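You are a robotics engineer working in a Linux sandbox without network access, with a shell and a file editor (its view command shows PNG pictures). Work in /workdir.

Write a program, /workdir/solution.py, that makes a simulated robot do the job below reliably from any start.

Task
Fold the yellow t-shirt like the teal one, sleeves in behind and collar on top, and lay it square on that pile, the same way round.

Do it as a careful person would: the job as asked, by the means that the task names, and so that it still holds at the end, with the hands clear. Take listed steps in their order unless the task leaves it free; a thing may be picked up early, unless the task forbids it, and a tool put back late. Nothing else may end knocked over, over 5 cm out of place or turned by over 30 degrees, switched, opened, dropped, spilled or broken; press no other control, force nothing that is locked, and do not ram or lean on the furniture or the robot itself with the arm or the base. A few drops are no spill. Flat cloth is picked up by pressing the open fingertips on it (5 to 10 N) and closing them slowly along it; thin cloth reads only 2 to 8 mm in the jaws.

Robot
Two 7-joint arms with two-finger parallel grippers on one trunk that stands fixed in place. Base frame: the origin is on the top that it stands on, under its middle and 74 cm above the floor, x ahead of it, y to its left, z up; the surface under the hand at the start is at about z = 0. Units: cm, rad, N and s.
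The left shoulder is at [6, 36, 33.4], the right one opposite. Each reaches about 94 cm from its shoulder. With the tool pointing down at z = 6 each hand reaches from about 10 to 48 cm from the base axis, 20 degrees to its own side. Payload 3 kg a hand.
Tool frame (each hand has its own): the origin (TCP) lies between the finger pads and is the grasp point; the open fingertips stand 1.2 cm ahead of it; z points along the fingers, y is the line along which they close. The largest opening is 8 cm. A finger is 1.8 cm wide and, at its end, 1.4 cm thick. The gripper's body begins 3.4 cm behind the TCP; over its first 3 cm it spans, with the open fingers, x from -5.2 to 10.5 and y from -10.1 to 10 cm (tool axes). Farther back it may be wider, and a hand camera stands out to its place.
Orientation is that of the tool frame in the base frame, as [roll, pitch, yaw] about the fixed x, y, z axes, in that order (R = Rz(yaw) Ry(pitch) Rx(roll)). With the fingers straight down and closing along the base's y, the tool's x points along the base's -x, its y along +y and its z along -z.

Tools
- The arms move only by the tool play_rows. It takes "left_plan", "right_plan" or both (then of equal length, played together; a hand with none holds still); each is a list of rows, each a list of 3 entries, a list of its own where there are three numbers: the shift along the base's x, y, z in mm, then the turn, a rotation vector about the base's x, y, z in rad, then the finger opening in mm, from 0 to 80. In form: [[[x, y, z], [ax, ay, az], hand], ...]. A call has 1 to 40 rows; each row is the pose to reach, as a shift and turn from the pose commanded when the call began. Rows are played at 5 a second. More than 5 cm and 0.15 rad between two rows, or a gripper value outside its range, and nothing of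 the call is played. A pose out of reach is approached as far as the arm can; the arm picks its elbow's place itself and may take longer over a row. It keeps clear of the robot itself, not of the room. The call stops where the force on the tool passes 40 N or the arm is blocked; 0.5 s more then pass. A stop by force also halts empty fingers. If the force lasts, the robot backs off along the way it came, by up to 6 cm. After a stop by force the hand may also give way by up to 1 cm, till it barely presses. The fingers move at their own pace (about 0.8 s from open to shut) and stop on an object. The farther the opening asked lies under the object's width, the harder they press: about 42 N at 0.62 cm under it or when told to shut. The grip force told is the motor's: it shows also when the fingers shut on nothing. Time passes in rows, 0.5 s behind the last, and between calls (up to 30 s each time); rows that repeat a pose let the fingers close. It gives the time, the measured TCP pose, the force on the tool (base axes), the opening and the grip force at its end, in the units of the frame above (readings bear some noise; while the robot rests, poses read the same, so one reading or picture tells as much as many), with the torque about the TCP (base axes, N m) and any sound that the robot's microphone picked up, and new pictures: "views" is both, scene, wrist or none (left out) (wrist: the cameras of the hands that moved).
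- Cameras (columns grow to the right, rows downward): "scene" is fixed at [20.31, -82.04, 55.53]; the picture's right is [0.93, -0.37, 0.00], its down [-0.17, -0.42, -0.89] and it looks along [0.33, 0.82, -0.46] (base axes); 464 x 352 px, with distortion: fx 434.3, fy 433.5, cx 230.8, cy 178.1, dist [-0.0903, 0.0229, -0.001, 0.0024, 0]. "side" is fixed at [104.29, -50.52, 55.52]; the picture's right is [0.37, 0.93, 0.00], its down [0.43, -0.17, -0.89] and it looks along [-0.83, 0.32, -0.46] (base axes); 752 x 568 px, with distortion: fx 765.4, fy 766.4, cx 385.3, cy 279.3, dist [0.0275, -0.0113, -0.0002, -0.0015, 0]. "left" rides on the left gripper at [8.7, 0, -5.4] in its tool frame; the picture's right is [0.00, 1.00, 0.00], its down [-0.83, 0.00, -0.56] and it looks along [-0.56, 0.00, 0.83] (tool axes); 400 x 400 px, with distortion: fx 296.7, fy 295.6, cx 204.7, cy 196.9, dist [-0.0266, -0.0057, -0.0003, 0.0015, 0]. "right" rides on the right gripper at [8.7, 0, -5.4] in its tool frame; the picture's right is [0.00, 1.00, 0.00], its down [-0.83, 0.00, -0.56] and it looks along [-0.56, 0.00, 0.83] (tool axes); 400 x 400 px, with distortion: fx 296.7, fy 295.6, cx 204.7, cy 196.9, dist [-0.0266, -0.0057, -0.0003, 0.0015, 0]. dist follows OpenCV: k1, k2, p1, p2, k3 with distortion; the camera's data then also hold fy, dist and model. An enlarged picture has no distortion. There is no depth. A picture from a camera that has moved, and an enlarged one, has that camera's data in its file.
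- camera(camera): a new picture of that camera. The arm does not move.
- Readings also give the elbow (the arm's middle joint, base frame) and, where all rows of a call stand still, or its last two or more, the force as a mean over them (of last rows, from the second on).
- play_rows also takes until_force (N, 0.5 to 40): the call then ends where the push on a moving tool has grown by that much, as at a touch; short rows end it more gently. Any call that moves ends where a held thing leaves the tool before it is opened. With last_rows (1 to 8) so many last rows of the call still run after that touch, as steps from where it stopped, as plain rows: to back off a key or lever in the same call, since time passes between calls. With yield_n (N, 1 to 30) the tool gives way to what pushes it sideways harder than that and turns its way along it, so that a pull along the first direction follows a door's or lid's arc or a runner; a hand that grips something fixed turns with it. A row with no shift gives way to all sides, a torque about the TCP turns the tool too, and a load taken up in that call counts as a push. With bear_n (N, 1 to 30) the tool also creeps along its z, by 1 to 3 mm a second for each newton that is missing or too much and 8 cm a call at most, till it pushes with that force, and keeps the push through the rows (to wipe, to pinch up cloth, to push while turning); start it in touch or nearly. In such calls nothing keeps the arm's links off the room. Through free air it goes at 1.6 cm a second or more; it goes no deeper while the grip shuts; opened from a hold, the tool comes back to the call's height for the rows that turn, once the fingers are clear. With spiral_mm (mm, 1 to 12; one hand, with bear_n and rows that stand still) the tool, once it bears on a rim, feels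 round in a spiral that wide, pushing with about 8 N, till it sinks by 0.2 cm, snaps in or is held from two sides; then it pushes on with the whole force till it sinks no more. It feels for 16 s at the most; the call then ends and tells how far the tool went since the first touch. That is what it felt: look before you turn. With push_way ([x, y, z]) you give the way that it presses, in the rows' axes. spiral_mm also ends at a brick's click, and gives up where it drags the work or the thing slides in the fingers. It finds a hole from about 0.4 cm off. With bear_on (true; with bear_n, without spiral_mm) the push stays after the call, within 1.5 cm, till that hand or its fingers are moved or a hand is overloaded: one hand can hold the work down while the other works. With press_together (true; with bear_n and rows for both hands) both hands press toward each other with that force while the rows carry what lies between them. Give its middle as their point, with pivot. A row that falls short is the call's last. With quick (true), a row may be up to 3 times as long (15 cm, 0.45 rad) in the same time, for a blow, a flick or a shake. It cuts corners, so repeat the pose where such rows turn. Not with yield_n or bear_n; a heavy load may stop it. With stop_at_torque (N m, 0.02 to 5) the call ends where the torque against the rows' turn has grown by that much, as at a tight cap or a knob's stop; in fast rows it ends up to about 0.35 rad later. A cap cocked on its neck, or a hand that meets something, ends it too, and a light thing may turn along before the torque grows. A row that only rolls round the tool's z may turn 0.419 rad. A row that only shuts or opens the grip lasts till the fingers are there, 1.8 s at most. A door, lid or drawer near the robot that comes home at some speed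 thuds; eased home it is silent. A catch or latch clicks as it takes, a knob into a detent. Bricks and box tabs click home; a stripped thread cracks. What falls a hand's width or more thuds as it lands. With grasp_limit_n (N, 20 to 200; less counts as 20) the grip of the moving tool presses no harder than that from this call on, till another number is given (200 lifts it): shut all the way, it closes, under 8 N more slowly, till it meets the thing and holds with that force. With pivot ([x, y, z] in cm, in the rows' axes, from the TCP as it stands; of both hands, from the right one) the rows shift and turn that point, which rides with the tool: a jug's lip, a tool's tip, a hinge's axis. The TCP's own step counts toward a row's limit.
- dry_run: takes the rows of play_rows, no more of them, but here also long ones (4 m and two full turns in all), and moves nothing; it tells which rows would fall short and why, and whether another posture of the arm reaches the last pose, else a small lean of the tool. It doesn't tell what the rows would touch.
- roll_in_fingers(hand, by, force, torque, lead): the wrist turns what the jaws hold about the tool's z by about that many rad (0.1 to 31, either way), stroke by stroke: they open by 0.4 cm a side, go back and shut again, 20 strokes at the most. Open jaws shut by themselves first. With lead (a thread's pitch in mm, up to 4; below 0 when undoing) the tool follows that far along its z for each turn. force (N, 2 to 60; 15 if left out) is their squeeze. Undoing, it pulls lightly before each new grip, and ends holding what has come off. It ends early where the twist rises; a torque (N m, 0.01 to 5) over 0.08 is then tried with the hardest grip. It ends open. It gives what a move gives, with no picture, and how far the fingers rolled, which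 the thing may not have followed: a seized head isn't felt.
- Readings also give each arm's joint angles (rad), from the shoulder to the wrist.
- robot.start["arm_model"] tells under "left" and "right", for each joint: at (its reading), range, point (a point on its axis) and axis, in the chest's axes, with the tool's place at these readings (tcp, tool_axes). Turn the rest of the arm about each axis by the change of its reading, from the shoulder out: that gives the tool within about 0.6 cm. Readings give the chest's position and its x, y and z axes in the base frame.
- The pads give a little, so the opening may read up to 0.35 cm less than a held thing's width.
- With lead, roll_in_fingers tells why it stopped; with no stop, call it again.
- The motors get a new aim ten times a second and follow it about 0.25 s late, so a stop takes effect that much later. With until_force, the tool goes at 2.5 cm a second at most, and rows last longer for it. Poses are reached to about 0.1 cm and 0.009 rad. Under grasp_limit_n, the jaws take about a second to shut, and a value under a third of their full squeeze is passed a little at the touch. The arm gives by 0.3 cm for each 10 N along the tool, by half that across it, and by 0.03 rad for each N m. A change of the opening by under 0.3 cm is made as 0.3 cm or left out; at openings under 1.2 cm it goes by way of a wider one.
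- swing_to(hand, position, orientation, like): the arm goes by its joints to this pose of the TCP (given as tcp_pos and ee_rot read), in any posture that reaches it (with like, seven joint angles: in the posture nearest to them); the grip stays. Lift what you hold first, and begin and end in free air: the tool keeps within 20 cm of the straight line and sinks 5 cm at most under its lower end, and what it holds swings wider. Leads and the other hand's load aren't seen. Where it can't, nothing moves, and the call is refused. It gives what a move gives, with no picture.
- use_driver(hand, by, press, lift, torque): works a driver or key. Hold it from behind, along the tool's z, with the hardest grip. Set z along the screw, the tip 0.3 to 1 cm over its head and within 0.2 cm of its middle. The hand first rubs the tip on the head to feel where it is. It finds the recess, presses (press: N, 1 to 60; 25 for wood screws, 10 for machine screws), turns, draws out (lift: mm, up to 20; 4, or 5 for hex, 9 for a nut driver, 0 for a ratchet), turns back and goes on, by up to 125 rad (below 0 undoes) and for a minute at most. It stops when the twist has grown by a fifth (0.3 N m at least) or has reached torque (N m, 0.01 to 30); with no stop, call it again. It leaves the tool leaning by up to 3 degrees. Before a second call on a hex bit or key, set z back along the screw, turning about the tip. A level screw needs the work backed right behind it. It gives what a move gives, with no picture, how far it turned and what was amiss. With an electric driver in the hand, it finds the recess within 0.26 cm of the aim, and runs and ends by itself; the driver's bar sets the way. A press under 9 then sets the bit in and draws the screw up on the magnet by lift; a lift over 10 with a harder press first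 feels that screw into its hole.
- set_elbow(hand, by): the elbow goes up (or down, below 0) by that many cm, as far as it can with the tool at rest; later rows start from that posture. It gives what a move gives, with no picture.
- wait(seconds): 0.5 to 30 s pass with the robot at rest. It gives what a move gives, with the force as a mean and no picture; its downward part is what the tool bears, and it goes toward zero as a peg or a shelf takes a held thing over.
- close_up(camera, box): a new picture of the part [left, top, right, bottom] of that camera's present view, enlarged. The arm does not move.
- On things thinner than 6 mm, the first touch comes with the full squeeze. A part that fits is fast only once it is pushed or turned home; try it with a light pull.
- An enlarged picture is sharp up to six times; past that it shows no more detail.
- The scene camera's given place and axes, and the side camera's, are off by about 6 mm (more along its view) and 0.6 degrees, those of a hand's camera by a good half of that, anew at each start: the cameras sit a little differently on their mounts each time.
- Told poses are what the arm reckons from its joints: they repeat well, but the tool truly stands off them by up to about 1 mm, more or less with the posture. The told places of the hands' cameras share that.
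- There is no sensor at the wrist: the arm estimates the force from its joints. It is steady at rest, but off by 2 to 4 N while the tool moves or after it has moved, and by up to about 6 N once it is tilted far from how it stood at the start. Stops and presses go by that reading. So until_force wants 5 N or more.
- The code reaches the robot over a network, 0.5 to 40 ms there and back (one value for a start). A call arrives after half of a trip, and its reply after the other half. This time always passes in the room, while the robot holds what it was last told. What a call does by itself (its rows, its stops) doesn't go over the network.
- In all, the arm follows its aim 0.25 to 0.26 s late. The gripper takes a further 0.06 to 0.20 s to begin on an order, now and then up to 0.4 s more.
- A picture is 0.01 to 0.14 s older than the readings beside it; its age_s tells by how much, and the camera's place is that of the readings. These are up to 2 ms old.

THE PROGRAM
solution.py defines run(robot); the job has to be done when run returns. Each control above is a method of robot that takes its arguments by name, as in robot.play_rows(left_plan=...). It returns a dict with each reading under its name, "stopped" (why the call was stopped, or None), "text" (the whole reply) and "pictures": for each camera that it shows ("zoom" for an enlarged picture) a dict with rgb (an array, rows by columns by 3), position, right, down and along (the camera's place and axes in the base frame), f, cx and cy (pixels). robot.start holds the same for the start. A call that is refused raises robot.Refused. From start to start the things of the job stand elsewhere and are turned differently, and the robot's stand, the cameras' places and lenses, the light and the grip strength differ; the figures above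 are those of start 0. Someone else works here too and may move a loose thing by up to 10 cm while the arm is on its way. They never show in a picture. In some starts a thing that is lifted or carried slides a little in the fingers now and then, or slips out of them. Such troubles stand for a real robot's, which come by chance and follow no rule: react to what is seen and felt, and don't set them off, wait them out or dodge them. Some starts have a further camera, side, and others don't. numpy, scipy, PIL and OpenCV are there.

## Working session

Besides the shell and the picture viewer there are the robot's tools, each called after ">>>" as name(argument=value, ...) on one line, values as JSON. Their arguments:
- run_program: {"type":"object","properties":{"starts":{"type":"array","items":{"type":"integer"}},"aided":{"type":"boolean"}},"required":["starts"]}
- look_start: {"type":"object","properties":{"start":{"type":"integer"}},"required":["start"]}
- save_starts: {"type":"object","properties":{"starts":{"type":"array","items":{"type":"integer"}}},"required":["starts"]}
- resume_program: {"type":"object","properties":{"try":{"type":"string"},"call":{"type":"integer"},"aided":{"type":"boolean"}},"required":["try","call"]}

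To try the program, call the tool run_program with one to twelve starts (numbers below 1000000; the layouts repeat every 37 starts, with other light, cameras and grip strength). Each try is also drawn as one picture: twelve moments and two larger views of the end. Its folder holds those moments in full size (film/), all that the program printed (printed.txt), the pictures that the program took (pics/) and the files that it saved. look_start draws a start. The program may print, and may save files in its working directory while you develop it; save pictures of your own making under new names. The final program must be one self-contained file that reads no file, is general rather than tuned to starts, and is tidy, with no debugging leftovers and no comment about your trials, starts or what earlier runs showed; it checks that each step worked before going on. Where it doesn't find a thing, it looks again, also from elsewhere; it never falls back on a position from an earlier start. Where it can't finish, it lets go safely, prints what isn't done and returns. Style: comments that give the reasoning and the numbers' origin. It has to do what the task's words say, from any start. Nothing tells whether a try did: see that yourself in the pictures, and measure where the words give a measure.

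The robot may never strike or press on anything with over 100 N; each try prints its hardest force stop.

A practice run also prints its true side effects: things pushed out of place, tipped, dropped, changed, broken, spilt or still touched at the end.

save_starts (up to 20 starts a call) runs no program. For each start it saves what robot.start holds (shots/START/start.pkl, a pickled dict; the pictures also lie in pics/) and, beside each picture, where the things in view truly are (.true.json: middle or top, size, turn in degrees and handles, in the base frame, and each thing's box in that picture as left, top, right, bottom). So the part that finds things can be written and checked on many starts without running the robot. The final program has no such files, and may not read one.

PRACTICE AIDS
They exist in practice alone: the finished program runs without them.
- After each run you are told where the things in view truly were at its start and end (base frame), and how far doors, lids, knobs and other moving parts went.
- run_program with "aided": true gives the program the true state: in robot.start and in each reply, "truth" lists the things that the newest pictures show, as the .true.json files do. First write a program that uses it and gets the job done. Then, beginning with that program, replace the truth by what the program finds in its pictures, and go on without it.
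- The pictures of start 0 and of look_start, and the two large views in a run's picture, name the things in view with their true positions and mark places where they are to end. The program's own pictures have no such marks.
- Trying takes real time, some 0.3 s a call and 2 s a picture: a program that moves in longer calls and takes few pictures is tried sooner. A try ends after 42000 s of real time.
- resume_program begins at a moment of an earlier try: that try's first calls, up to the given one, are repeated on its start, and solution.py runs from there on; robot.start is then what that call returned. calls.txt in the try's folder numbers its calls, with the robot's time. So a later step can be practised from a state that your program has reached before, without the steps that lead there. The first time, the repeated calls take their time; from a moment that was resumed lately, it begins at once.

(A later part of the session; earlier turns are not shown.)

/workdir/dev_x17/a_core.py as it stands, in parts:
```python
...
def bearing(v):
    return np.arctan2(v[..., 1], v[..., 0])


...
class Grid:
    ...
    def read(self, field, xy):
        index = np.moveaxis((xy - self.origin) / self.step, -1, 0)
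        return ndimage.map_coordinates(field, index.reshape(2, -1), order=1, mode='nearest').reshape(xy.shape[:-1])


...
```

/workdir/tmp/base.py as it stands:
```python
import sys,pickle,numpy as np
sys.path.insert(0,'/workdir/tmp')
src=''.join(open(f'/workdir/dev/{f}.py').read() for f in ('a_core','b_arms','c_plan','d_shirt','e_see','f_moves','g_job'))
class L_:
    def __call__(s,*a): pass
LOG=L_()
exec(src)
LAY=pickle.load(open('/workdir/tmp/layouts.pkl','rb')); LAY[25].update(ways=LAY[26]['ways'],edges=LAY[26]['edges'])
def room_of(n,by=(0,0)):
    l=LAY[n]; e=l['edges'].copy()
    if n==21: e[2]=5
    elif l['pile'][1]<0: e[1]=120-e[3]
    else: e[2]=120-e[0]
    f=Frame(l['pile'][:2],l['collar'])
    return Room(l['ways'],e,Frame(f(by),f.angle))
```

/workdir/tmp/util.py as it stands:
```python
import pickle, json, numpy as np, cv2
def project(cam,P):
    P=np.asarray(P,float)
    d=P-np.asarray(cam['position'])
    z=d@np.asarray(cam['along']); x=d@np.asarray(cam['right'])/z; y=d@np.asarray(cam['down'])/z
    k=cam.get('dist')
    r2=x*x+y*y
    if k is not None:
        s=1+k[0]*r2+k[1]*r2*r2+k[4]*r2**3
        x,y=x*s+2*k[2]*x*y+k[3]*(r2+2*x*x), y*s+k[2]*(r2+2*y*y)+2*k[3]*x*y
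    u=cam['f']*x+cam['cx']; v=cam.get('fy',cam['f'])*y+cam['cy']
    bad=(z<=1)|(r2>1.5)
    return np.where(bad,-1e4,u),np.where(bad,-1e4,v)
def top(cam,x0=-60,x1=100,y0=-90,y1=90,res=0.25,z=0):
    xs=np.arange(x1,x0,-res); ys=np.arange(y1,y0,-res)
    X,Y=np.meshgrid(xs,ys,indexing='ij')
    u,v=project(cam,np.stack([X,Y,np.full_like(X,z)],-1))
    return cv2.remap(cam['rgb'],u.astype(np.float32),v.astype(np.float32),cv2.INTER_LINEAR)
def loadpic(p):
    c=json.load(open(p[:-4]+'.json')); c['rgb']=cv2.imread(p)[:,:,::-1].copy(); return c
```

```bash
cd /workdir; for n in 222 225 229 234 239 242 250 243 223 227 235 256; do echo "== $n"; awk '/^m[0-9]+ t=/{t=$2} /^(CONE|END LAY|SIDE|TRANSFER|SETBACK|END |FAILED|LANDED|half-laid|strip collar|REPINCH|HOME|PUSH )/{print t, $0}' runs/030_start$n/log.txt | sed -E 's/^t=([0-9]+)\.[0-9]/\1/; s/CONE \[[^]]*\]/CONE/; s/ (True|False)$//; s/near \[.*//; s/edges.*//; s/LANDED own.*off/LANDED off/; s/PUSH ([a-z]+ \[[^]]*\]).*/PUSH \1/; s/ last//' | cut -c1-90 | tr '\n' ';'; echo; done
```

```text
== 222
5 CONE lobe 0;99 END LAY shoulders [45.53, -19.29] 320 drag 11;130 SIDE berth [28.0, -8.0] 230 1 drag 9;148 half-laid flaw 0.2 worst 0.52 ;170 strip collar 0.14 [-0.36, 0.32] -0.01 ;206 PUSH right [-0.0, 15.0];232 REPINCH ['left'] [0.33];237 REPINCH ['left'] [0.33];241 TRANSFER {'far': 2.0, 'land': 2.0};261 LANDED off 3.59 size [20.4, 25.47] jut 0.98;264 PUSH right [-0.32, -15.06];275 CONE lobe 0;289 REPINCH ['right'] [0.04];311 SETBACK the trailing tip is out of reach;318 CONE lobe 0;369 CONE hem;426 END LAY hem [35.88, -10.68] 340 drag 7;458 REPINCH ['right'] [0.26];464 SIDE berth [32.0, -14.0] 150 -1 drag 14;490 half-laid flaw 0.4 worst 2.14 ;490 CONE cuff;539 END capped;
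== 225
5 CONE lobe 0;101 END LAY shoulders [45.53, -19.29] 320 drag 11;133 SIDE berth [28.0, -8.0] 230 1 drag 9;151 half-laid flaw 0.32 worst 0.66 ;177 strip collar 0.28 [-0.6, 0.22] -0.0 ;214 PUSH right [0.0, 12.0];240 TRANSFER {'far': 0.0, 'land': 2.0};257 LANDED off 1.36 size [17.31, 21.93] jut 1.26;257 LANDED off 1.36 size [17.31, 21.93] jut 1.26;257 HOME [0.45, 12.25] 1.35 0.84;261 PUSH right [-0.73, -12.24];269 LANDED off 1.34 size [17.73, 22.12] jut 1.28;269 HOME [1.14, -0.13] 6.04 0.85;269 LANDED off 1.34 size [17.73, 22.12] jut 1.28;269 END done;
== 229
5 CONE lobe 0;98 END LAY shoulders [45.53, -19.29] 320 drag 11;129 SIDE berth [28.0, -8.0] 230 1 drag 9;148 half-laid flaw 0.22 worst 0.65 ;173 strip collar 0.19 [0.45, -0.1] -0.03 ;203 PUSH right [0.0, 15.0];222 PUSH left [3.41, 2.84];249 REPINCH ['left'] [0.39];254 TRANSFER {'far': 2.0, 'land': 0.0};270 LANDED off 2.01 size [20.78, 25.09] jut 1.21;270 LANDED off 2.01 size [20.78, 25.09] jut 1.21;270 HOME [1.43, 16.71] -5.79 0.88;272 PUSH right [0.26, -16.77];281 LANDED off 2.02 size [20.46, 25.07] jut 0.6;281 HOME [2.39, 0.55] 2.33 0.87;281 LANDED off 2.02 size [20.46, 25.07] jut 0.6;281 END done;
== 234
5 CONE lobe 0;99 END LAY shoulders [41.73, -17.0] 330 drag 11;134 SIDE berth [36.0, -4.0] 140 1 drag 4;154 half-laid flaw 0.37 worst 1.5 ;180 strip collar 0.2 [-1.42, 0.93] -0.05 ;217 PUSH right [-0.0, 18.0];243 TRANSFER {'far': 0.0, 'land': 0.0};260 LANDED off 1.58 size [18.99, 22.71] jut 0.53;260 LANDED off 1.58 size [18.99, 22.71] jut 0.53;260 HOME [0.29, 18.75] 1.87 0.63;263 PUSH right [-0.9, -18.74];271 LANDED off 1.1 size [19.21, 23.7] jut 0.68;271 HOME [1.63, 1.7] 1.54 0.45;271 LANDED off 1.1 size [19.21, 23.7] jut 0.68;271 END done;
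== 239
5 CONE lobe 0;103 END LAY shoulders [41.73, -17.0] 330 drag 7;138 SIDE berth [40.0, -4.0] 140 1 drag 4;157 half-laid flaw 0.4 worst 0.79 ;188 strip collar 0.17 [-1.01, 0.26] 0.01 ;198 REPINCH ['left'] [0.25];232 PUSH right [0.0, 18.0];257 TRANSFER {'far': 2.0, 'land': 2.0};275 LANDED off 1.41 size [20.09, 23.35] jut 0.92;275 LANDED off 1.41 size [20.09, 23.35] jut 0.92;275 HOME [-1.58, 17.97] 8.3 0.61;277 PUSH right [-1.03, -18.01];286 LANDED off 1.19 size [20.0, 24.5] jut 0.74;286 HOME [-1.49, 0.17] 13.16 0.64;286 LANDED off 1.19 size [20.0, 24.5] jut 0.74;286 END done;
== 242
5 CONE lobe 0;98 END LAY shoulders [43.73, -17.0] 330 drag 11;125 END LAY hem [35.88, -10.68] 340 drag 7;164 SIDE berth [40.0, -4.0] 140 1 drag 4;184 half-laid flaw 0.24 worst 1.01 ;215 strip collar 0.25 [0.08, 0.3] -0.04 ;245 PUSH right [-0.0, 18.0];272 TRANSFER {'far': 0.0, 'land': 0.0};294 LANDED off 1.22 size [18.46, 24.7] jut 1.53;297 PUSH right [-0.81, -18.05];312 CONE lobe 0;337 SETBACK the trailing tip is out of reach;344 CONE lobe 0;394 CONE hem;444 CONE lobe 1;495 END capped;
== 250
5 CONE lobe 0;100 END LAY shoulders [45.53, -19.29] 320 drag 11;130 SIDE berth [28.0, -8.0] 230 1 drag 9;147 half-laid flaw 0.48 worst 1.49 ;168 strip collar 0.19 [0.92, -0.03] -0.08 ;198 PUSH right [0.0, 18.0];224 TRANSFER {'far': 2.0, 'land': 0.0};239 LANDED off 1.52 size [18.8, 23.62] jut 0.53;239 LANDED off 1.52 size [18.8, 23.62] jut 0.53;239 HOME [0.3, 18.07] 2.32 0.61;241 PUSH right [-1.04, -18.05];250 LANDED off 1.39 size [19.17, 23.48] jut 0.89;250 HOME [0.44, 0.03] 3.53 0.59;250 LANDED off 1.39 size [19.17, 23.48] jut 0.89;250 END done;
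== 243
5 CONE lobe 0;109 END LAY hem [37.88, -6.68] 340 drag 7;142 SIDE berth [34.0, -16.0] 320 1 drag 14;157 half-laid flaw 0.43 worst 1.58 ;186 strip collar 0.15 [-1.6, 0.56] 0.04 ;219 SETBACK stopped in row 10 (left hand): the arm was blocked (arm near the other arm); t;227 strip collar 0.22 [-0.98, 0.67] -0.03 ;227 CONE lobe 0;281 CONE hem;293 REPINCH ['left'] [0.0];347 END LAY shoulders [35.65, -7.97] 260 drag 11;387 SIDE berth [34.0, -16.0] 320 1 drag 14;403 half-laid flaw 0.34 worst 1.33 ;429 strip collar 0.24 [-1.03, 0.33] 0.01 ;462 SETBACK the arms have no way for the next step;467 strip collar 0.26 [-1.03, 0.04] 0.01 ;480 SETBACK the arms have no way for the next step;486 strip collar 0.24 [-1.21, 0.51] 0.02 ;502 SETBACK the cloth slipped out of the fingers;528 REPINCH ['left', 'right'] [0.35, 0.35];533 REPINCH ['right'] [0.29];538 TRANSFER {'far': 0.0, 'land': 2.0};557 LANDED off 7.32 size [25.91, 31.88] jut 2.43;557 CONE lobe 0;603 END capped;
== 223
41 PUSH left [-39.0, -0.0];58 CONE lobe 0;128 END LAY shoulders [44.71, 25.53] 130 drag 11;165 END LAY hem [36.47, 18.71] 220 drag 7;199 SIDE berth [48.0, 26.0] 320 -1 drag 14;216 half-laid flaw 0.19 worst 1.14 ;237 strip collar 0.1 [-0.26, -0.15] -0.01 ;247 REPINCH ['left', 'right'] [0.24, 0.0];279 PUSH left [14.96, -1.19];304 TRANSFER {'far': 2.0, 'land': 0.0};325 LANDED off 1.93 size [21.22, 20.71] jut 1.08;327 PUSH right [-15.04, -0.53];340 CONE lobe 0;401 END LAY hem [43.88, 21.32] 340 drag 11;431 END LAY hem [36.47, 20.71] 220 drag 7;466 SIDE berth [48.0, 26.0] 320 -1 drag 14;484 half-laid flaw 0.19 worst 1.41 ;504 strip collar 0.15 [-0.08, 0.16] -0.02 ;515 REPINCH ['right'] [0.24];543 PUSH left [18.1, -0.02];567 REPINCH ['left'] [0.35];573 REPINCH ['left'] [0.33];577 TRANSFER {'far': 2.0, 'land': 0.0};593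 LANDED off 1.6 size [19.21, 23.14] jut 1.18;593 LANDED off 1.6 size [19.21, 23.14] jut 1.18;593 HOME [-21.43, -1.77] -2.72 0.79;600 PUSH left [21.32, 2.79];609 LANDED off 2.31 size [19.99, 24.52] jut 1.15;609 HOME [-1.08, -2.56] -0.88 0.93;614 PUSH right [1.04, 2.58];625 LANDED off 2.05 size [19.69, 24.07] jut 1.4;625 HOME [-0.36, -0.86] 0.08 0.93;625 LANDED off 2.05 size [19.69, 24.07] jut 1.4;625 END done;
== 227
41 PUSH left [12.0, 0.0];53 CONE lobe 0;122 END LAY shoulders [30.47, 12.71] 220 drag 3;154 END LAY hem [34.47, 16.71] 220 drag 3;191 SIDE berth [38.0, 6.0] 40 1 drag 4;212 half-laid flaw 0.47 worst 1.57 ;238 strip collar 0.22 [-0.35, 0.75] -0.03 ;248 REPINCH ['right'] [0.24];281 PUSH left [-6.58, 0.37];303 REPINCH ['right'] [0.37];308 REPINCH ['right'] [0.37];317 TRANSFER {'far': 0.0, 'land': 2.0};334 LANDED off 2.41 size [19.89, 23.25] jut 1.43;334 CONE lobe 0;388 CONE hem;437 CONE lobe 0;484 END capped;
== 235
41 PUSH left [-30.0, 0.0];58 CONE lobe 0;128 REPINCH ['right'] [0.0];137 END LAY shoulders [36.47, 19.29] 140 drag 11;165 REPINCH ['left'] [0.19];174 END LAY hem [34.47, 14.71] 220 drag 3;193 CONE hem;251 END LAY shoulders [36.47, 19.29] 140 drag 11;273 CONE hem;336 END LAY shoulders [36.47, 19.29] 140 drag 11;368 END LAY hem [34.47, 14.71] 220 drag 3;387 CONE hem;455 END LAY shoulders [36.47, 19.29] 140 drag 11;472 END capped;
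== 256
41 PUSH left [-33.0, -0.0];59 CONE lobe 0;131 END LAY shoulders [38.27, 19.0] 150 drag 11;146 CONE hem;218 END LAY shoulders [37.0, 23.73] 60 drag 7;248 END LAY hem [39.88, 23.32] 340 drag 11;286 SIDE berth [32.0, 26.0] 70 -1 drag 14;302 half-laid flaw 0.3 worst 0.99 ;322 strip collar 0.25 [1.23, 0.57] -0.04 ;335 SETBACK the arms have no way for the next step;342 strip collar 0.24 [0.92, 0.6] -0.02 ;362 SETBACK the arms have no way for the next step;367 strip collar 0.24 [1.07, 0.55] -0.03 ;381 SETBACK the arms have no way for the next step;387 strip collar 0.16 [0.89, 0.65] -0.03 ;399 SETBACK the arms have no way for the next step;405 strip collar 0.17 [1.07, 0.63] -0.04 ;418 SETBACK the arms have no way for the next step;424 strip collar 0.2 [1.03, 0.67] -0.03 ;438 SETBACK the arms have no way for the next step;444 CONE hem;503 END LAY shoulders [38.27, 19.0] 150 drag 11;524 CONE hem;539 REPINCH ['left'] [0.0];605 END LAY shoulders [37.0, 23.73] 60 drag 7;622 END capped;
```

```bash
cd /workdir; HALF=20 python tmp/watch.py 'LOOK (packet|landed)' 6 320 runs/030_start{222,225,229,234,239,242,250,243,223,227,235,256}
```

```text
(no output)
```

View /workdir/tmp/a.png

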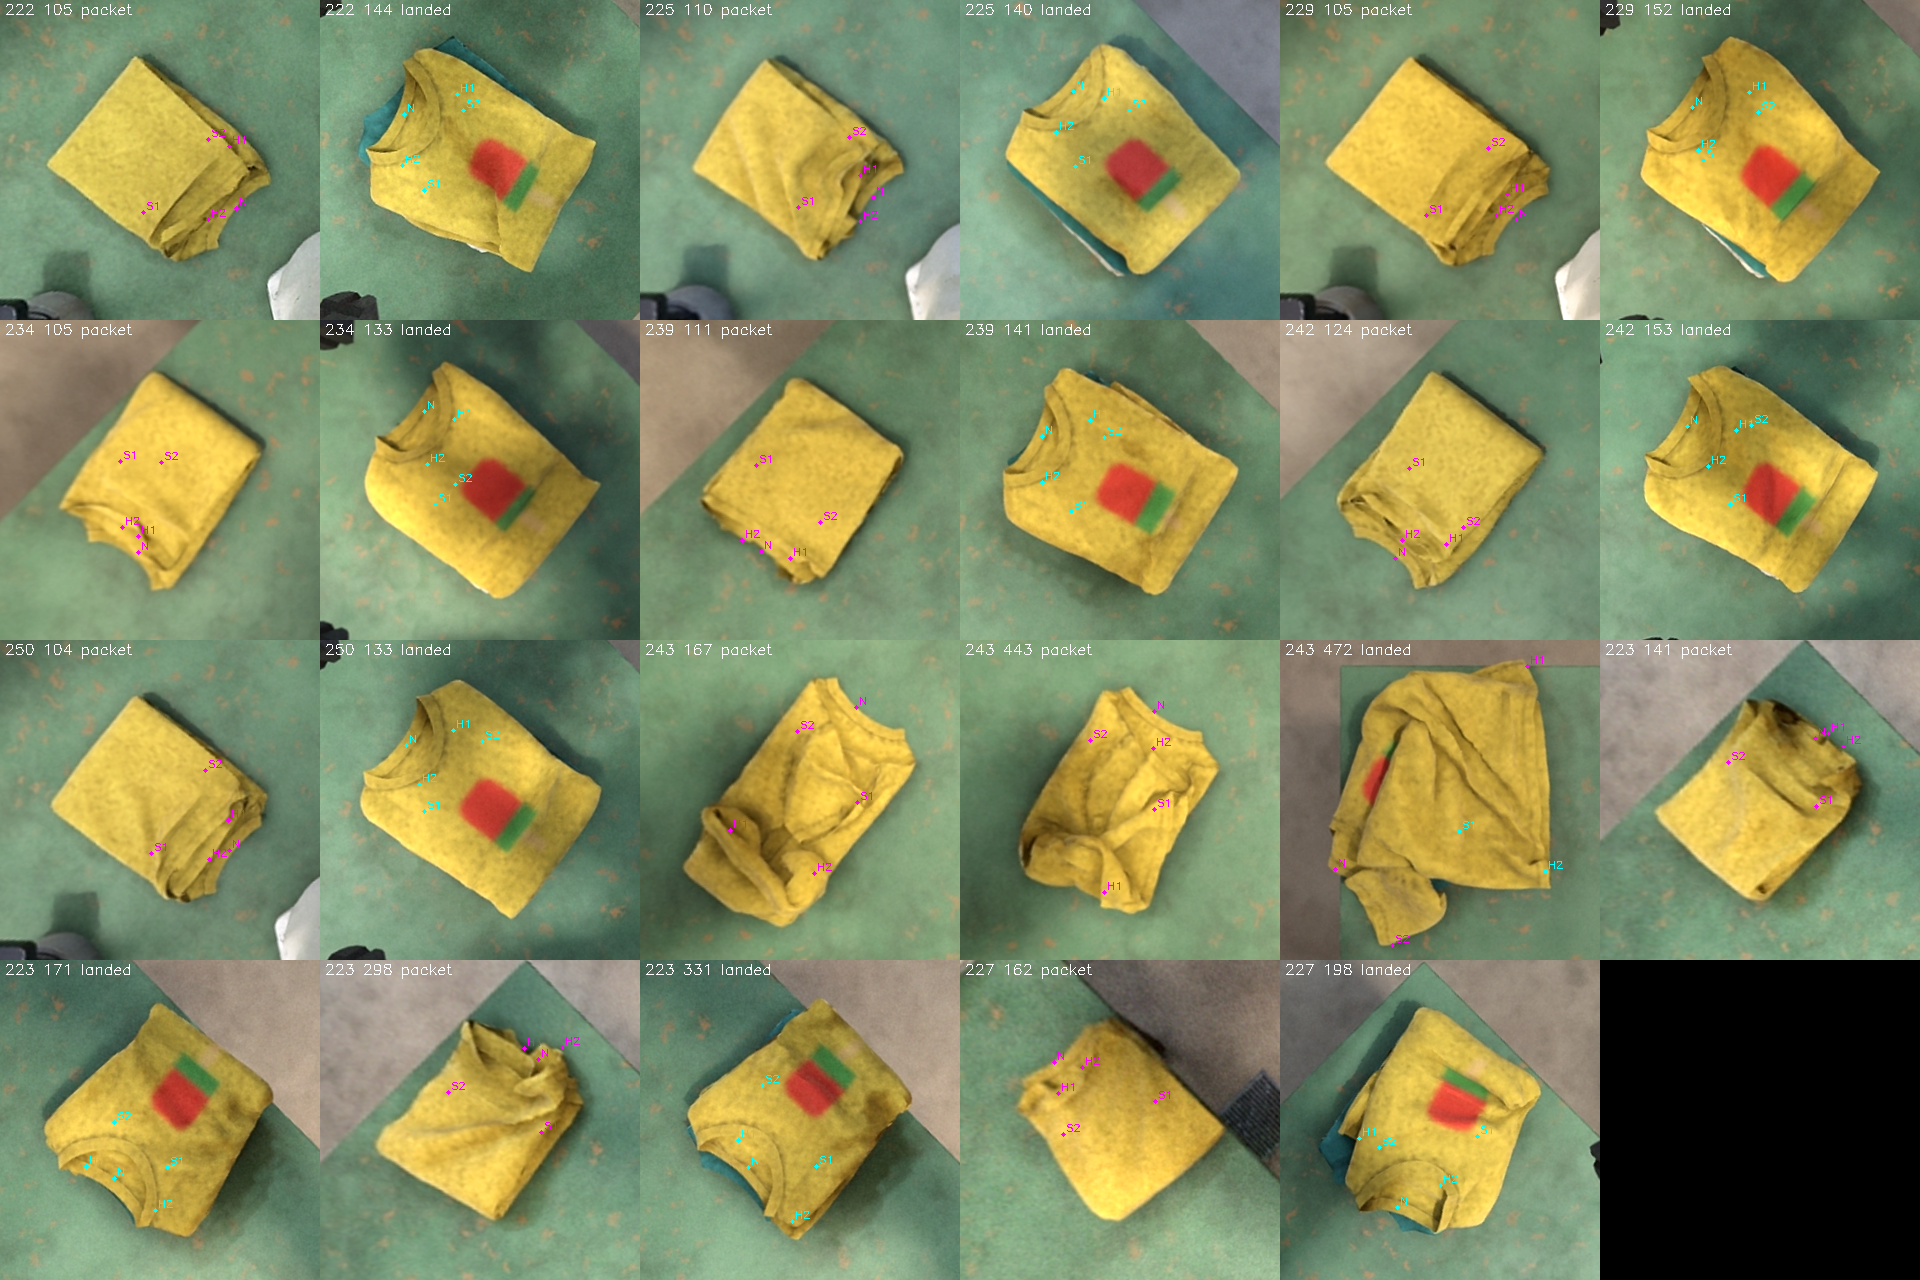

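```bash
cd /workdir; HALF=36 python tmp/watch.py 'LOOK (open|side|strip)' 6 330 runs/030_start{235,256}
```

```text
(no output)
```

View /workdir/tmp/a.png

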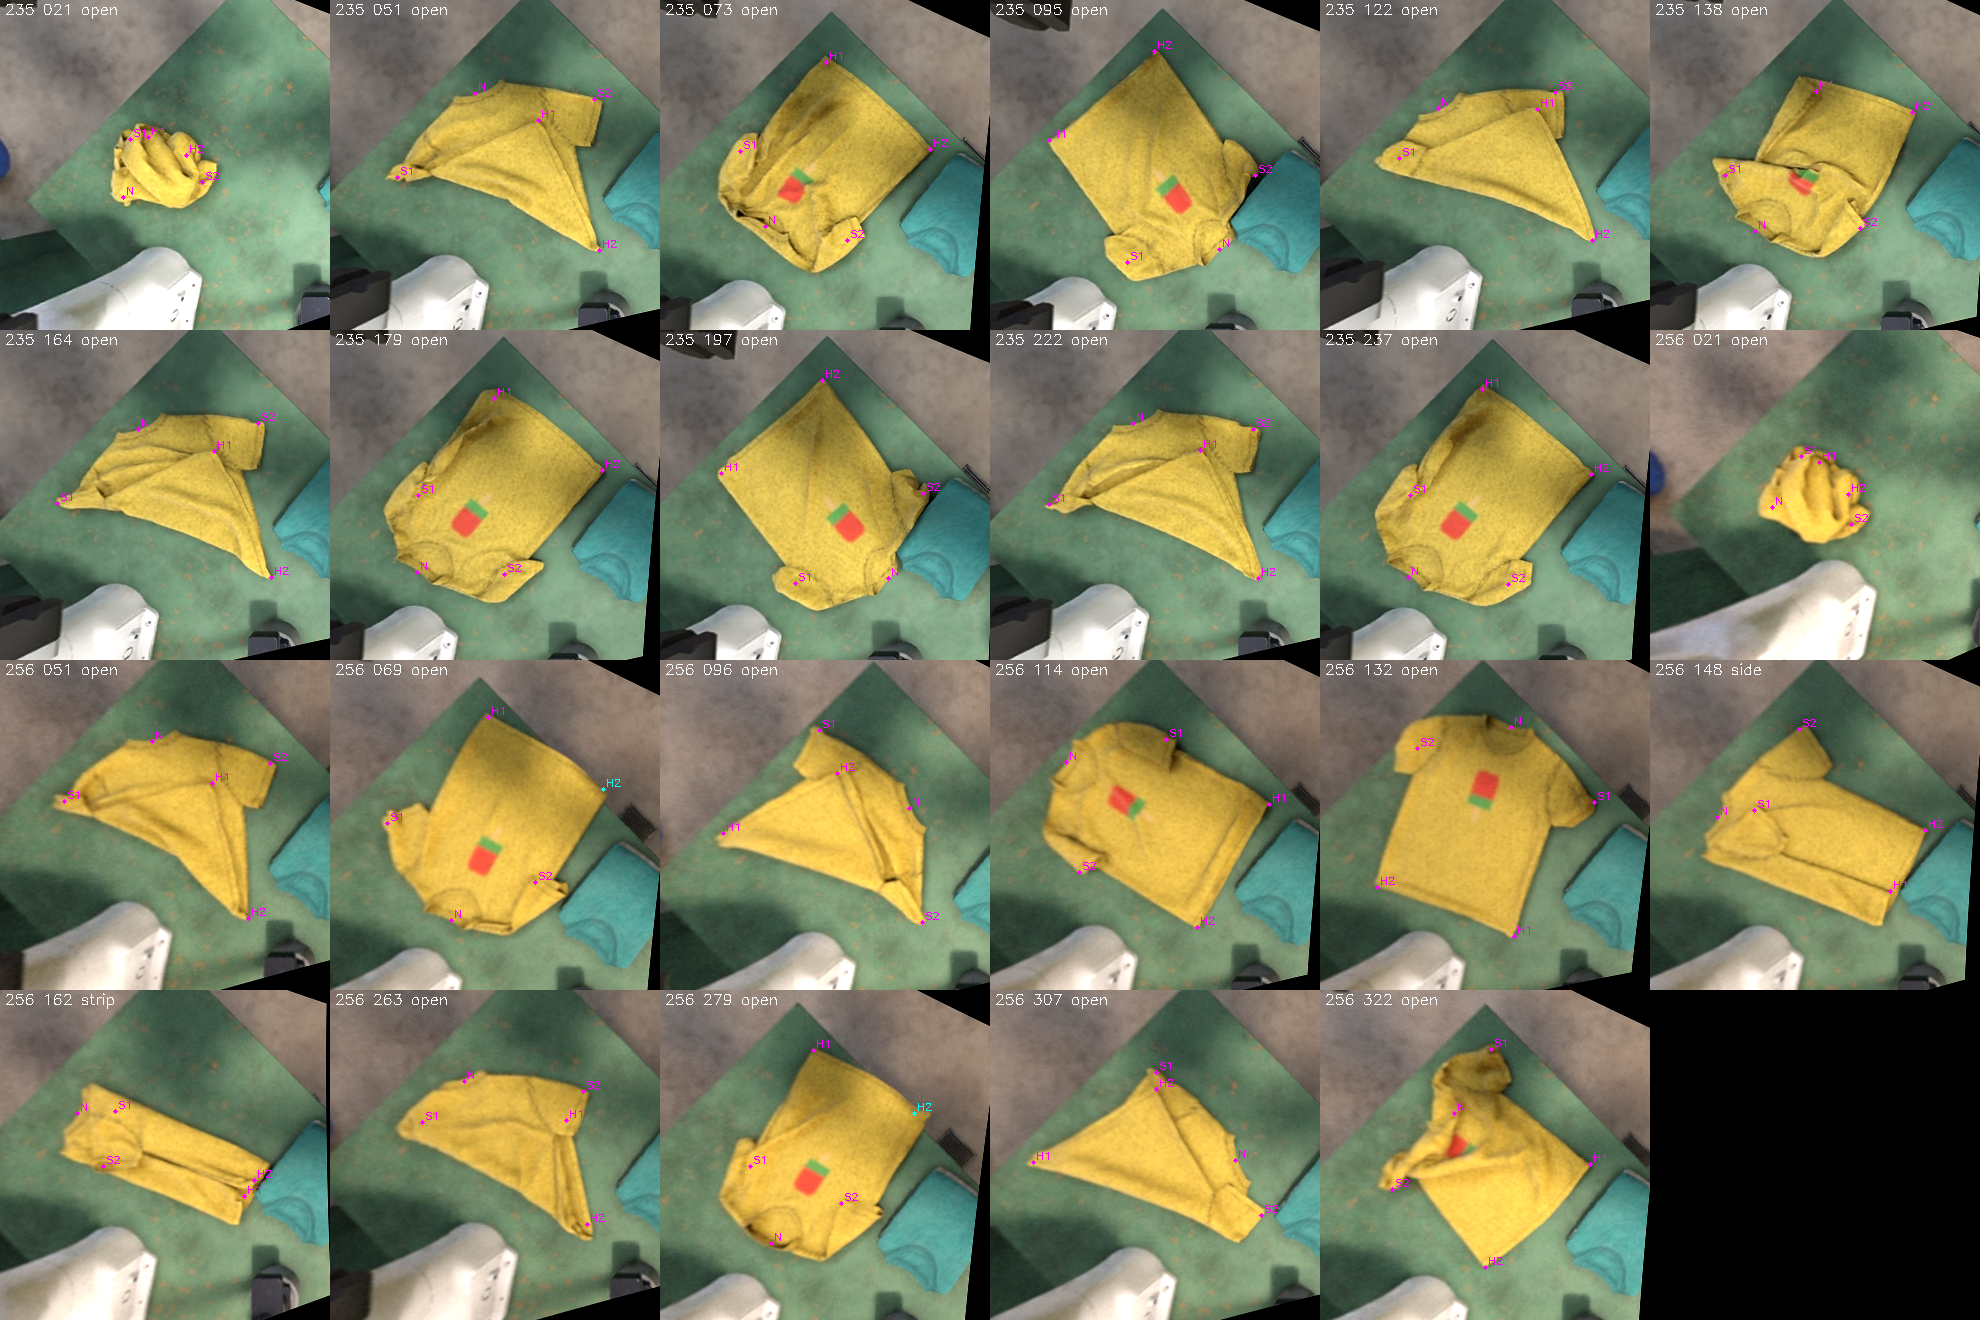

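```bash
cd /workdir; for n in 235 256; do echo == $n; grep -v -E '^m[0-9]|^     \||TEAL|TRUTH|   dry|   clash|still|^sites|swing refused|   pile' runs/030_start$n/log.txt | cut -c1-170 | head -95; done
```

```text
== 235
SURVEY PICS 005
gains [1.0, 1.0, 0.96] [0.99, 1.0, 0.97]
room 0.09 [64.0, 29.0, 40.0, 40.0] [46.32, 11.2] 140
docks [(0.2, [0.0, 0.0]), (0.8, [-3.0, -0.0]), (0.8, [3.0, 0.0]), (1.0, [-6.0, 0.0])]
waiting [0.0, 0.0] 17.46
docks [(0.9, [0.0, 0.0]), (1.5, [-3.0, -0.0]), (1.5, [-9.0, 0.0]), (1.5, [-12.0, -0.0])]
waiting [-30.0, 0.0] 6.46
plan cost 0.0 extra 0.0 tries 0 swings 1
PUSH left [-30.0, 0.0] lean 0.0 yaw 1.57 at [10.15, 0.0]
PUSHED PICS 017
LOOK open PICS 021
area 300 print 0.0
tops [] corners [(1.18, [21.7, 27.7]), (1.26, [38.9, 43.3]), (1.26, [28.8, 21.5]), (1.33, [23.4, 45.1])]
NoWay lay_on_side no place to take the cloth to
NoWay lay_by_hem no place to take the cloth to
NoWay lay_by_shoulders no place to take the cloth to
CONE [37.79, 41.74] lobe 0 False
plan cost 0.17 extra 0.09 tries 0 swings 1
WATCH cone PICS 033
plan cost 0.29 extra 0.23 tries 0 swings 1
WIDE [22.86, 24.57] 160 1 sleeve hand left laycost 0.0
stretch lacking 0.03
LOOK open PICS 051
area 926 print 0.0
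tops [(0.17, 1), (0.52, -1)] corners [(0.55, [47.6, 0.3]), (1.48, [14.9, 2.0]), (1.62, [30.4, 46.5])]
NoWay lay_on_side no place to take the cloth to
NoWay lay_by_hem no place to take the cloth to
  shoulders [array([11.]), array([-11.])] up False
plan cost 1.0 extra 0.76 tries 0 swings 1
REPINCH ['right'] [0.0]
END LAY shoulders [36.47, 19.29] 140 drag 11
LOOK open PICS 073
area 1239 print 32.06
tops [] corners [(0.38, [42.3, -6.8]), (0.41, [62.9, 16.7]), (0.82, [14.4, 19.1]), (1.01, [33.0, 41.3])]
   flat? [42.29, -6.83] 0.32 2.84 -1.68 0.1
   flat? [42.29, -6.83] 0.38 0.76 -0.91 0.09
   flat? [42.29, -6.83] 0.43 -1.36 -1.15 0.04
   flat? [62.95, 16.75] 0.33 2.74 -1.66 -0.0
   flat? [62.95, 16.75] 0.35 -0.07 -2.09 0.01
   flat? [62.95, 16.75] 0.37 -3.41 -2.78 0.06
NoWay lay_on_side no place to take the cloth to
plan cost 2.9 extra 2.82 tries 0 swings 1
REPINCH ['left'] [0.19]
END LAY hem [34.47, 14.71] 220 drag 3
stretch lacking 0.05
LOOK open PICS 095
area 1322 print 35.25
tops [] corners [(0.26, [63.3, 16.5]), (0.33, [42.9, 40.5]), (0.93, [12.4, 22.4]), (1.21, [39.4, -6.7])]
   flat? [63.3, 16.46] 0.16 7.18 -2.41 0.46
   flat? [63.3, 16.46] 0.64 -0.5 1.2 0.02
   flat? [63.3, 16.46] 0.69 -3.21 0.61 -0.11
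   flat? [42.89, 40.46] 0.16 -6.98 -3.34 0.49
   flat? [42.89, 40.46] 0.64 0.7 0.19 0.04
   flat? [42.89, 40.46] 0.69 3.5 -0.35 -0.09
NoWay lay_on_side no place to take the cloth to
NoWay lay_by_hem no place to take the cloth to
NoWay lay_by_shoulders no place to take the cloth to
CONE [61.39, 16.65] hem True
plan cost 0.11 extra 0.1 tries 0 swings 1
WATCH cone PICS 106
plan cost 0.52 extra 0.25 tries 0 swings 1
WIDE [22.86, 24.57] 160 1 sleeve hand left laycost 0.0
stretch lacking -0.09
LOOK open PICS 122
area 828 print 0.0
tops [(0.17, 1)] corners [(0.57, [47.3, 7.2]), (0.94, [31.4, 48.6]), (1.69, [15.4, 1.7])]
NoWay lay_on_side no place to take the cloth to
NoWay lay_by_hem no place to take the cloth to
  shoulders [array([11.]), array([-11.])] up False
plan cost 1.05 extra 0.78 tries 0 swings 1
END LAY shoulders [36.47, 19.29] 140 drag 11
LOOK open PICS 138
area 1045 print 27.5
tops [] corners [(0.39, [47.2, -1.6]), (0.41, [54.9, 23.6]), (1.17, [36.1, 43.1])]
NoWay lay_on_side no place to take the cloth to
NoWay lay_by_hem no place to take the cloth to
NoWay lay_by_shoulders no place to take the cloth to
CONE [46.39, 0.07] hem True
plan cost 0.11 extra 0.1 tries 0 swings 1
WATCH cone PICS 148
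plan cost 0.44 extra 0.25 tries 0 swings 1
WIDE [22.86, 24.57] 160 1 sleeve hand left laycost 0.0
stretch lacking 0.07
LOOK open PICS 164
area 892 print 0.0
tops [(0.11, 1)] corners [(0.61, [48.7, 1.8]), (1.24, [30.6, 46.3]), (2.09, [16.3, 2.2])]
NoWay lay_on_side no place to take the cloth to
NoWay lay_by_hem no place to take the cloth to
  shoulders [array([11.]), array([-11.])] up False
plan cost 1.01 extra 0.76 tries 0 swings 1
END LAY shoulders [36.47, 19.29] 140 drag 11
LOOK open PICS 179
area 1317 print 37.19
tops [] corners [(0.21, [43.2, -6.9]), (0.59, [61.9, 18.6]), (1.96, [19.7, 7.7])]
   flat? [43.2, -6.91] 0.5 1.95 2.06 0.14
== 256
SURVEY PICS 005
gains [0.92, 1.0, 0.96] [0.92, 0.99, 1.0]
room 0.11 [67.0, 35.0, 21.0, 35.0] [43.55, 18.18] 140
docks [(0.3, [0.0, 0.0]), (0.9, [3.0, -0.0]), (1.0, [-3.0, -0.0]), (1.0, [6.0, 0.0])]
waiting [0.0, 0.0] 30.39
docks [(1.1, [0.0, 0.0]), (1.5, [-6.0, -0.0]), (1.6, [-9.0, -0.0]), (1.6, [-12.0, -0.0])]
waiting [-33.0, -0.0] 12.3
docks [(0.6, [0.0, 0.0]), (1.1, [9.0, 0.0]), (1.1, [6.0, 0.0]), (1.1, [3.0, -0.0])]
waiting [15.0, 0.0] 14.75
plan cost 0.0 extra 0.0 tries 0 swings 1
PUSH left [-33.0, -0.0] lean 0.0 yaw 1.57 at [10.15, -0.0]
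PUSHED PICS 017
LOOK open PICS 021
area 299 print 0.0
tops [] corners [(1.23, [20.4, 28.2]), (1.32, [16.1, 37.1]), (1.32, [24.0, 52.3]), (1.33, [37.6, 44.5])]
NoWay lay_on_side no place to take the cloth to
NoWay lay_by_hem no place to take the cloth to
NoWay lay_by_shoulders no place to take the cloth to
CONE [35.5, 44.1] lobe 0 False
plan cost 0.18 extra 0.09 tries 0 swings 1
WATCH cone PICS 033
plan cost 0.29 extra 0.2 tries 0 swings 1
WIDE [22.37, 30.64] 150 1 sleeve hand left laycost 0.0
stretch lacking 0.14
LOOK open PICS 051
area 925 print 0.0
tops [(0.17, 1)] corners [(0.78, [43.4, 3.5]), (0.94, [34.0, 51.7]), (2.04, [10.0, 9.8])]
NoWay lay_on_side no place to take the cloth to
NoWay lay_by_hem no place to take the cloth to
  shoulders [array([11.]), array([-11.])] up False
plan cost 3.85 extra 3.75 tries 0 swings 1
END LAY shoulders [38.27, 19.0] 150 drag 11
LOOK open PICS 069
area 1336 print 38.75
tops [] corners [(0.42, [45.2, -3.7]), (0.44, [63.7, 21.9]), (1.11, [42.1, 43.7]), (1.65, [24.9, 4.0])]
   flat? [45.2, -3.69] 0.18 -3.04 -1.9 -0.22
  side -1.0 flaw 0.49 chord 37.98 inside 1.16
   flat? [63.71, 21.89] 0.44 -4.87 -0.97 0.26
   flat? [63.71, 21.89] 0.48 -0.13 0.6 0.13
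   flat? [63.71, 21.89] 0.58 1.75 1.02 0.06
NoWay lay_on_side no place to take the cloth to
NoWay lay_by_hem no place to take the cloth to
NoWay lay_by_shoulders no place to take the cloth to
CONE [62.02, 21.39] hem True
plan cost 0.15 extra 0.14 tries 0 swings 1
WATCH cone PICS 080
plan cost 0.35 extra 0.32 tries 0 swings 1
WIDE [23.62, 34.16] 160 -1 sleeve hand right laycost 0.0
stretch lacking -0.04
LOOK open PICS 096
area 893 print 0.0
tops [(0.14, -1)] corners [(0.79, [57.8, 35.6]), (1.16, [15.4, 12.7]), (1.44, [33.2, 56.2])]
NoWay lay_on_side no place to take the cloth to
NoWay lay_by_hem no place to take the cloth to
  shoulders [array([11.]), array([-11.])] up False
plan cost 3.0 extra 2.12 tries 0 swings 1
END LAY shoulders [37.0, 23.73] 60 drag 7
LOOK open PICS 114
area 1294 print 35.75
tops [] corners [(0.15, [13.1, 13.4]), (0.45, [40.0, -2.5]), (1.95, [29.5, 45.7])]
   flat? [13.07, 13.42] 0.47 0.08 0.79 0.02
   flat? [13.07, 13.42] 0.52 1.22 0.34 0.08
   flat? [13.07, 13.42] 0.55 -1.76 1.13 -0.05
   flat? [40.04, -2.53] 0.46 -0.5 0.46 0.07
   flat? [40.04, -2.53] 0.49 -0.22 0.4 0.02
   flat? [40.04, -2.53] 0.51 1.63 0.37 -0.09
NoWay lay_on_side no place to take the cloth to
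plan cost 2.29 extra 1.74 tries 0 swings 1
END LAY hem [39.88, 23.32] 340 drag 11
stretch lacking -0.0
LOOK open PICS 132
area 1424 print 40.62
tops [(0.24, 1)] corners [(0.26, [12.3, 16.0]), (0.31, [23.2, 45.9]), (1.2, [39.6, -2.6]), (1.29, [58.3, 38.9])]
   flat? [12.34, 15.97] 0.18 -0.32 1.05 0.04
  side 1.0 flaw 0.21 chord 38.04 inside 1.1
   flat? [23.18, 45.89] 0.18 -0.55 0.45 0.0
  side -1.0 flaw 0.24 chord 37.83 inside 1.27
plan cost 9.16 extra 8.75 tries 0 swings 1
SIDE berth [32.0, 26.0] 70 -1 drag 14 last True
LOOK side PICS 148
area 1099 print 0.0
half-laid flaw 0.3 worst 0.99 near [-1.0, -0.9, -0.9, -0.7, -0.7, -0.7, -0.6, -0.5, -0.4, -0.5, -0.3, -0.0] bottom [-0.0, 0.1, -0.5, -0.1, -0.3, -0.1, 0.1] far [-0.2, -0.
plan cost 0.85 extra 0.0 tries 0 swings 1
LOOK strip PICS 162
area 654 print 0.0
strip collar 0.25 [1.23, 0.57] -0.04 edges [[7.4, 7.7, 7.9, 7.9, 7.8, 7.8, 7.9, 8.0, 8.0, 8.0, 7.9, 7.9], [7.7, 7.7, 7.7, 7.7, 7.6, 7.6, 7.7, 7.9, 8.0, 8.0, 8.2, 8.1]] bo
SETBACK the arms have no way for the next step
LOOK strip PICS 174
area 657 print 0.0
strip collar 0.24 [0.92, 0.6] -0.02 edges [[7.2, 7.7, 7.8, 7.8, 7.9, 7.9, 7.9, 7.9, 7.9, 8.0, 8.0, 8.0], [7.6, 7.5, 7.8, 7.7, 7.7, 7.7, 7.8, 7.9, 7.9, 7.9, 8.3, 8.0]] bot
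SETBACK the arms have no way for the next step
LOOK strip PICS 190
area 655 print 0.0
strip collar 0.24 [1.07, 0.55] -0.03 edges [[7.3, 7.7, 7.8, 7.8, 7.9, 7.8, 8.0, 8.0, 8.0, 8.0, 8.0, 8.0], [7.7, 7.4, 7.7, 7.7, 7.6, 7.7, 7.7, 7.8, 7.8, 7.8, 8.3, 8.1]] bo
SETBACK the arms have no way for the next step
```

```bash
cd /workdir; cat > tmp/t107.py <<'EOF'
exec(open('/workdir/tmp/base.py').read())
for n in range(37):
    r=room_of(n)
    if r.pile.origin[1]>-20 or n in (0,3,4,7,12,17,20,28): print(n,'ways',np.degrees(bearing(r.ways)).round(),'edges',r.edges,'pile',r.pile.origin.round(1),round(np.degrees(r.pile.angle)),'along',(r.pile.origin@r.ways.T).round(1)[[0,3]],'heap',np.round(LAY[n]['heap']['corners'],0)[:,:2].mean(0))
EOF
python tmp/t107.py; HALF=36 python tmp/watch.py 'LOOK (open|side|strip)' 7 280 runs/030_start{223,227,222,234}
```

```text
0 ways [  45.  135. -135.  -45.] edges [40. 43. 29. 77.] pile [ 27.4 -47.6] 43 along [-14.3  53. ] heap [ 46.75 -24.  ]
1 ways [  44.  134. -136.  -46.] edges [68. 28. 52. 39.] pile [50.1 17.4] 143 along [48.1 22.3] heap [27.25 32.5 ]
2 ways [  45.  135. -135.  -45.] edges [58. 29. 62. 40.] pile [43.6 10.8] 133 along [38.5 23.2] heap [24.75 30.75]
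3 ways [  45.  135. -135.  -45.] edges [40. 42. 30. 78.] pile [ 33.9 -52. ] 42 along [-12.8  60.7] heap [ 49.5  -27.25]
4 ways [  44.  134. -136.  -46.] edges [40. 52. 30. 68.] pile [ 26.1 -46.5] 46 along [-13.5  51.6] heap [ 37.5  -17.25]
5 ways [  44.  134. -136.  -46.] edges [83. 35. 37. 34.] pile [57.5 30.2] 140 along [62.3 18.2] heap [32.  47.5]
6 ways [  45.  135. -135.  -45.] edges [82. 34. 38. 34.] pile [58.5 31.6] 138 along [63.7 19. ] heap [31.75 49.  ]
7 ways [  46.  136. -134.  -44.] edges [39. 42. 30. 78.] pile [ 28.9 -46.3] 49 along [-13.2  53. ] heap [ 46.25 -26.25]
8 ways [  44.  134. -136.  -46.] edges [68. 30. 52. 38.] pile [46.7 14.3] 141 along [43.5 22.2] heap [27.5 37. ]
10 ways [  45.  135. -135.  -45.] edges [82. 35. 38. 34.] pile [52.2 26.6] 145 along [55.7 18.1] heap [36.  50.5]
12 ways [  45.  135. -135.  -45.] edges [35. 37. 35. 83.] pile [ 28.5 -54.9] 45 along [-18.7  59. ] heap [ 49.75 -32.5 ]
13 ways [  45.  135. -135.  -45.] edges [62. 32. 58. 40.] pile [45.7 11. ] 139 along [40.1 24.5] heap [29.75 34.75]
16 ways [  45.  135. -135.  -45.] edges [68. 28. 52. 40.] pile [48.5 16.6] 136 along [46.  22.6] heap [27.25 33.5 ]
17 ways [  45.  135. -135.  -45.] edges [40. 52. 29. 68.] pile [ 25.7 -44.5] 48 along [-13.3  49.6] heap [ 42.25 -18.  ]
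20 ways [  45.  135. -135.  -45.] edges [39. 43. 30. 77.] pile [ 25.9 -45.5] 45 along [-13.9  50.5] heap [ 50.25 -25.25]
21 ways [  0.  90. 180. -90.] edges [65. 45.  5. 73.] pile [48.4 26.8] 184 along [ 48.4 -26.8] heap [21.25 13.25]
23 ways [  45.  135. -135.  -45.] edges [68. 29. 52. 40.] pile [49.2 17.6] 142 along [47.2 22.3] heap [32.75 34.5 ]
28 ways [  45.  135. -135.  -45.] edges [41. 43. 28. 77.] pile [ 29.2 -49.1] 52 along [-14.1  55.4] heap [ 46.25 -23.25]
34 ways [  45.  135. -135.  -45.] edges [68. 33. 52. 34.] pile [44.2 18.1] 139 along [44.1 18.5] heap [26.25 39.25]
```

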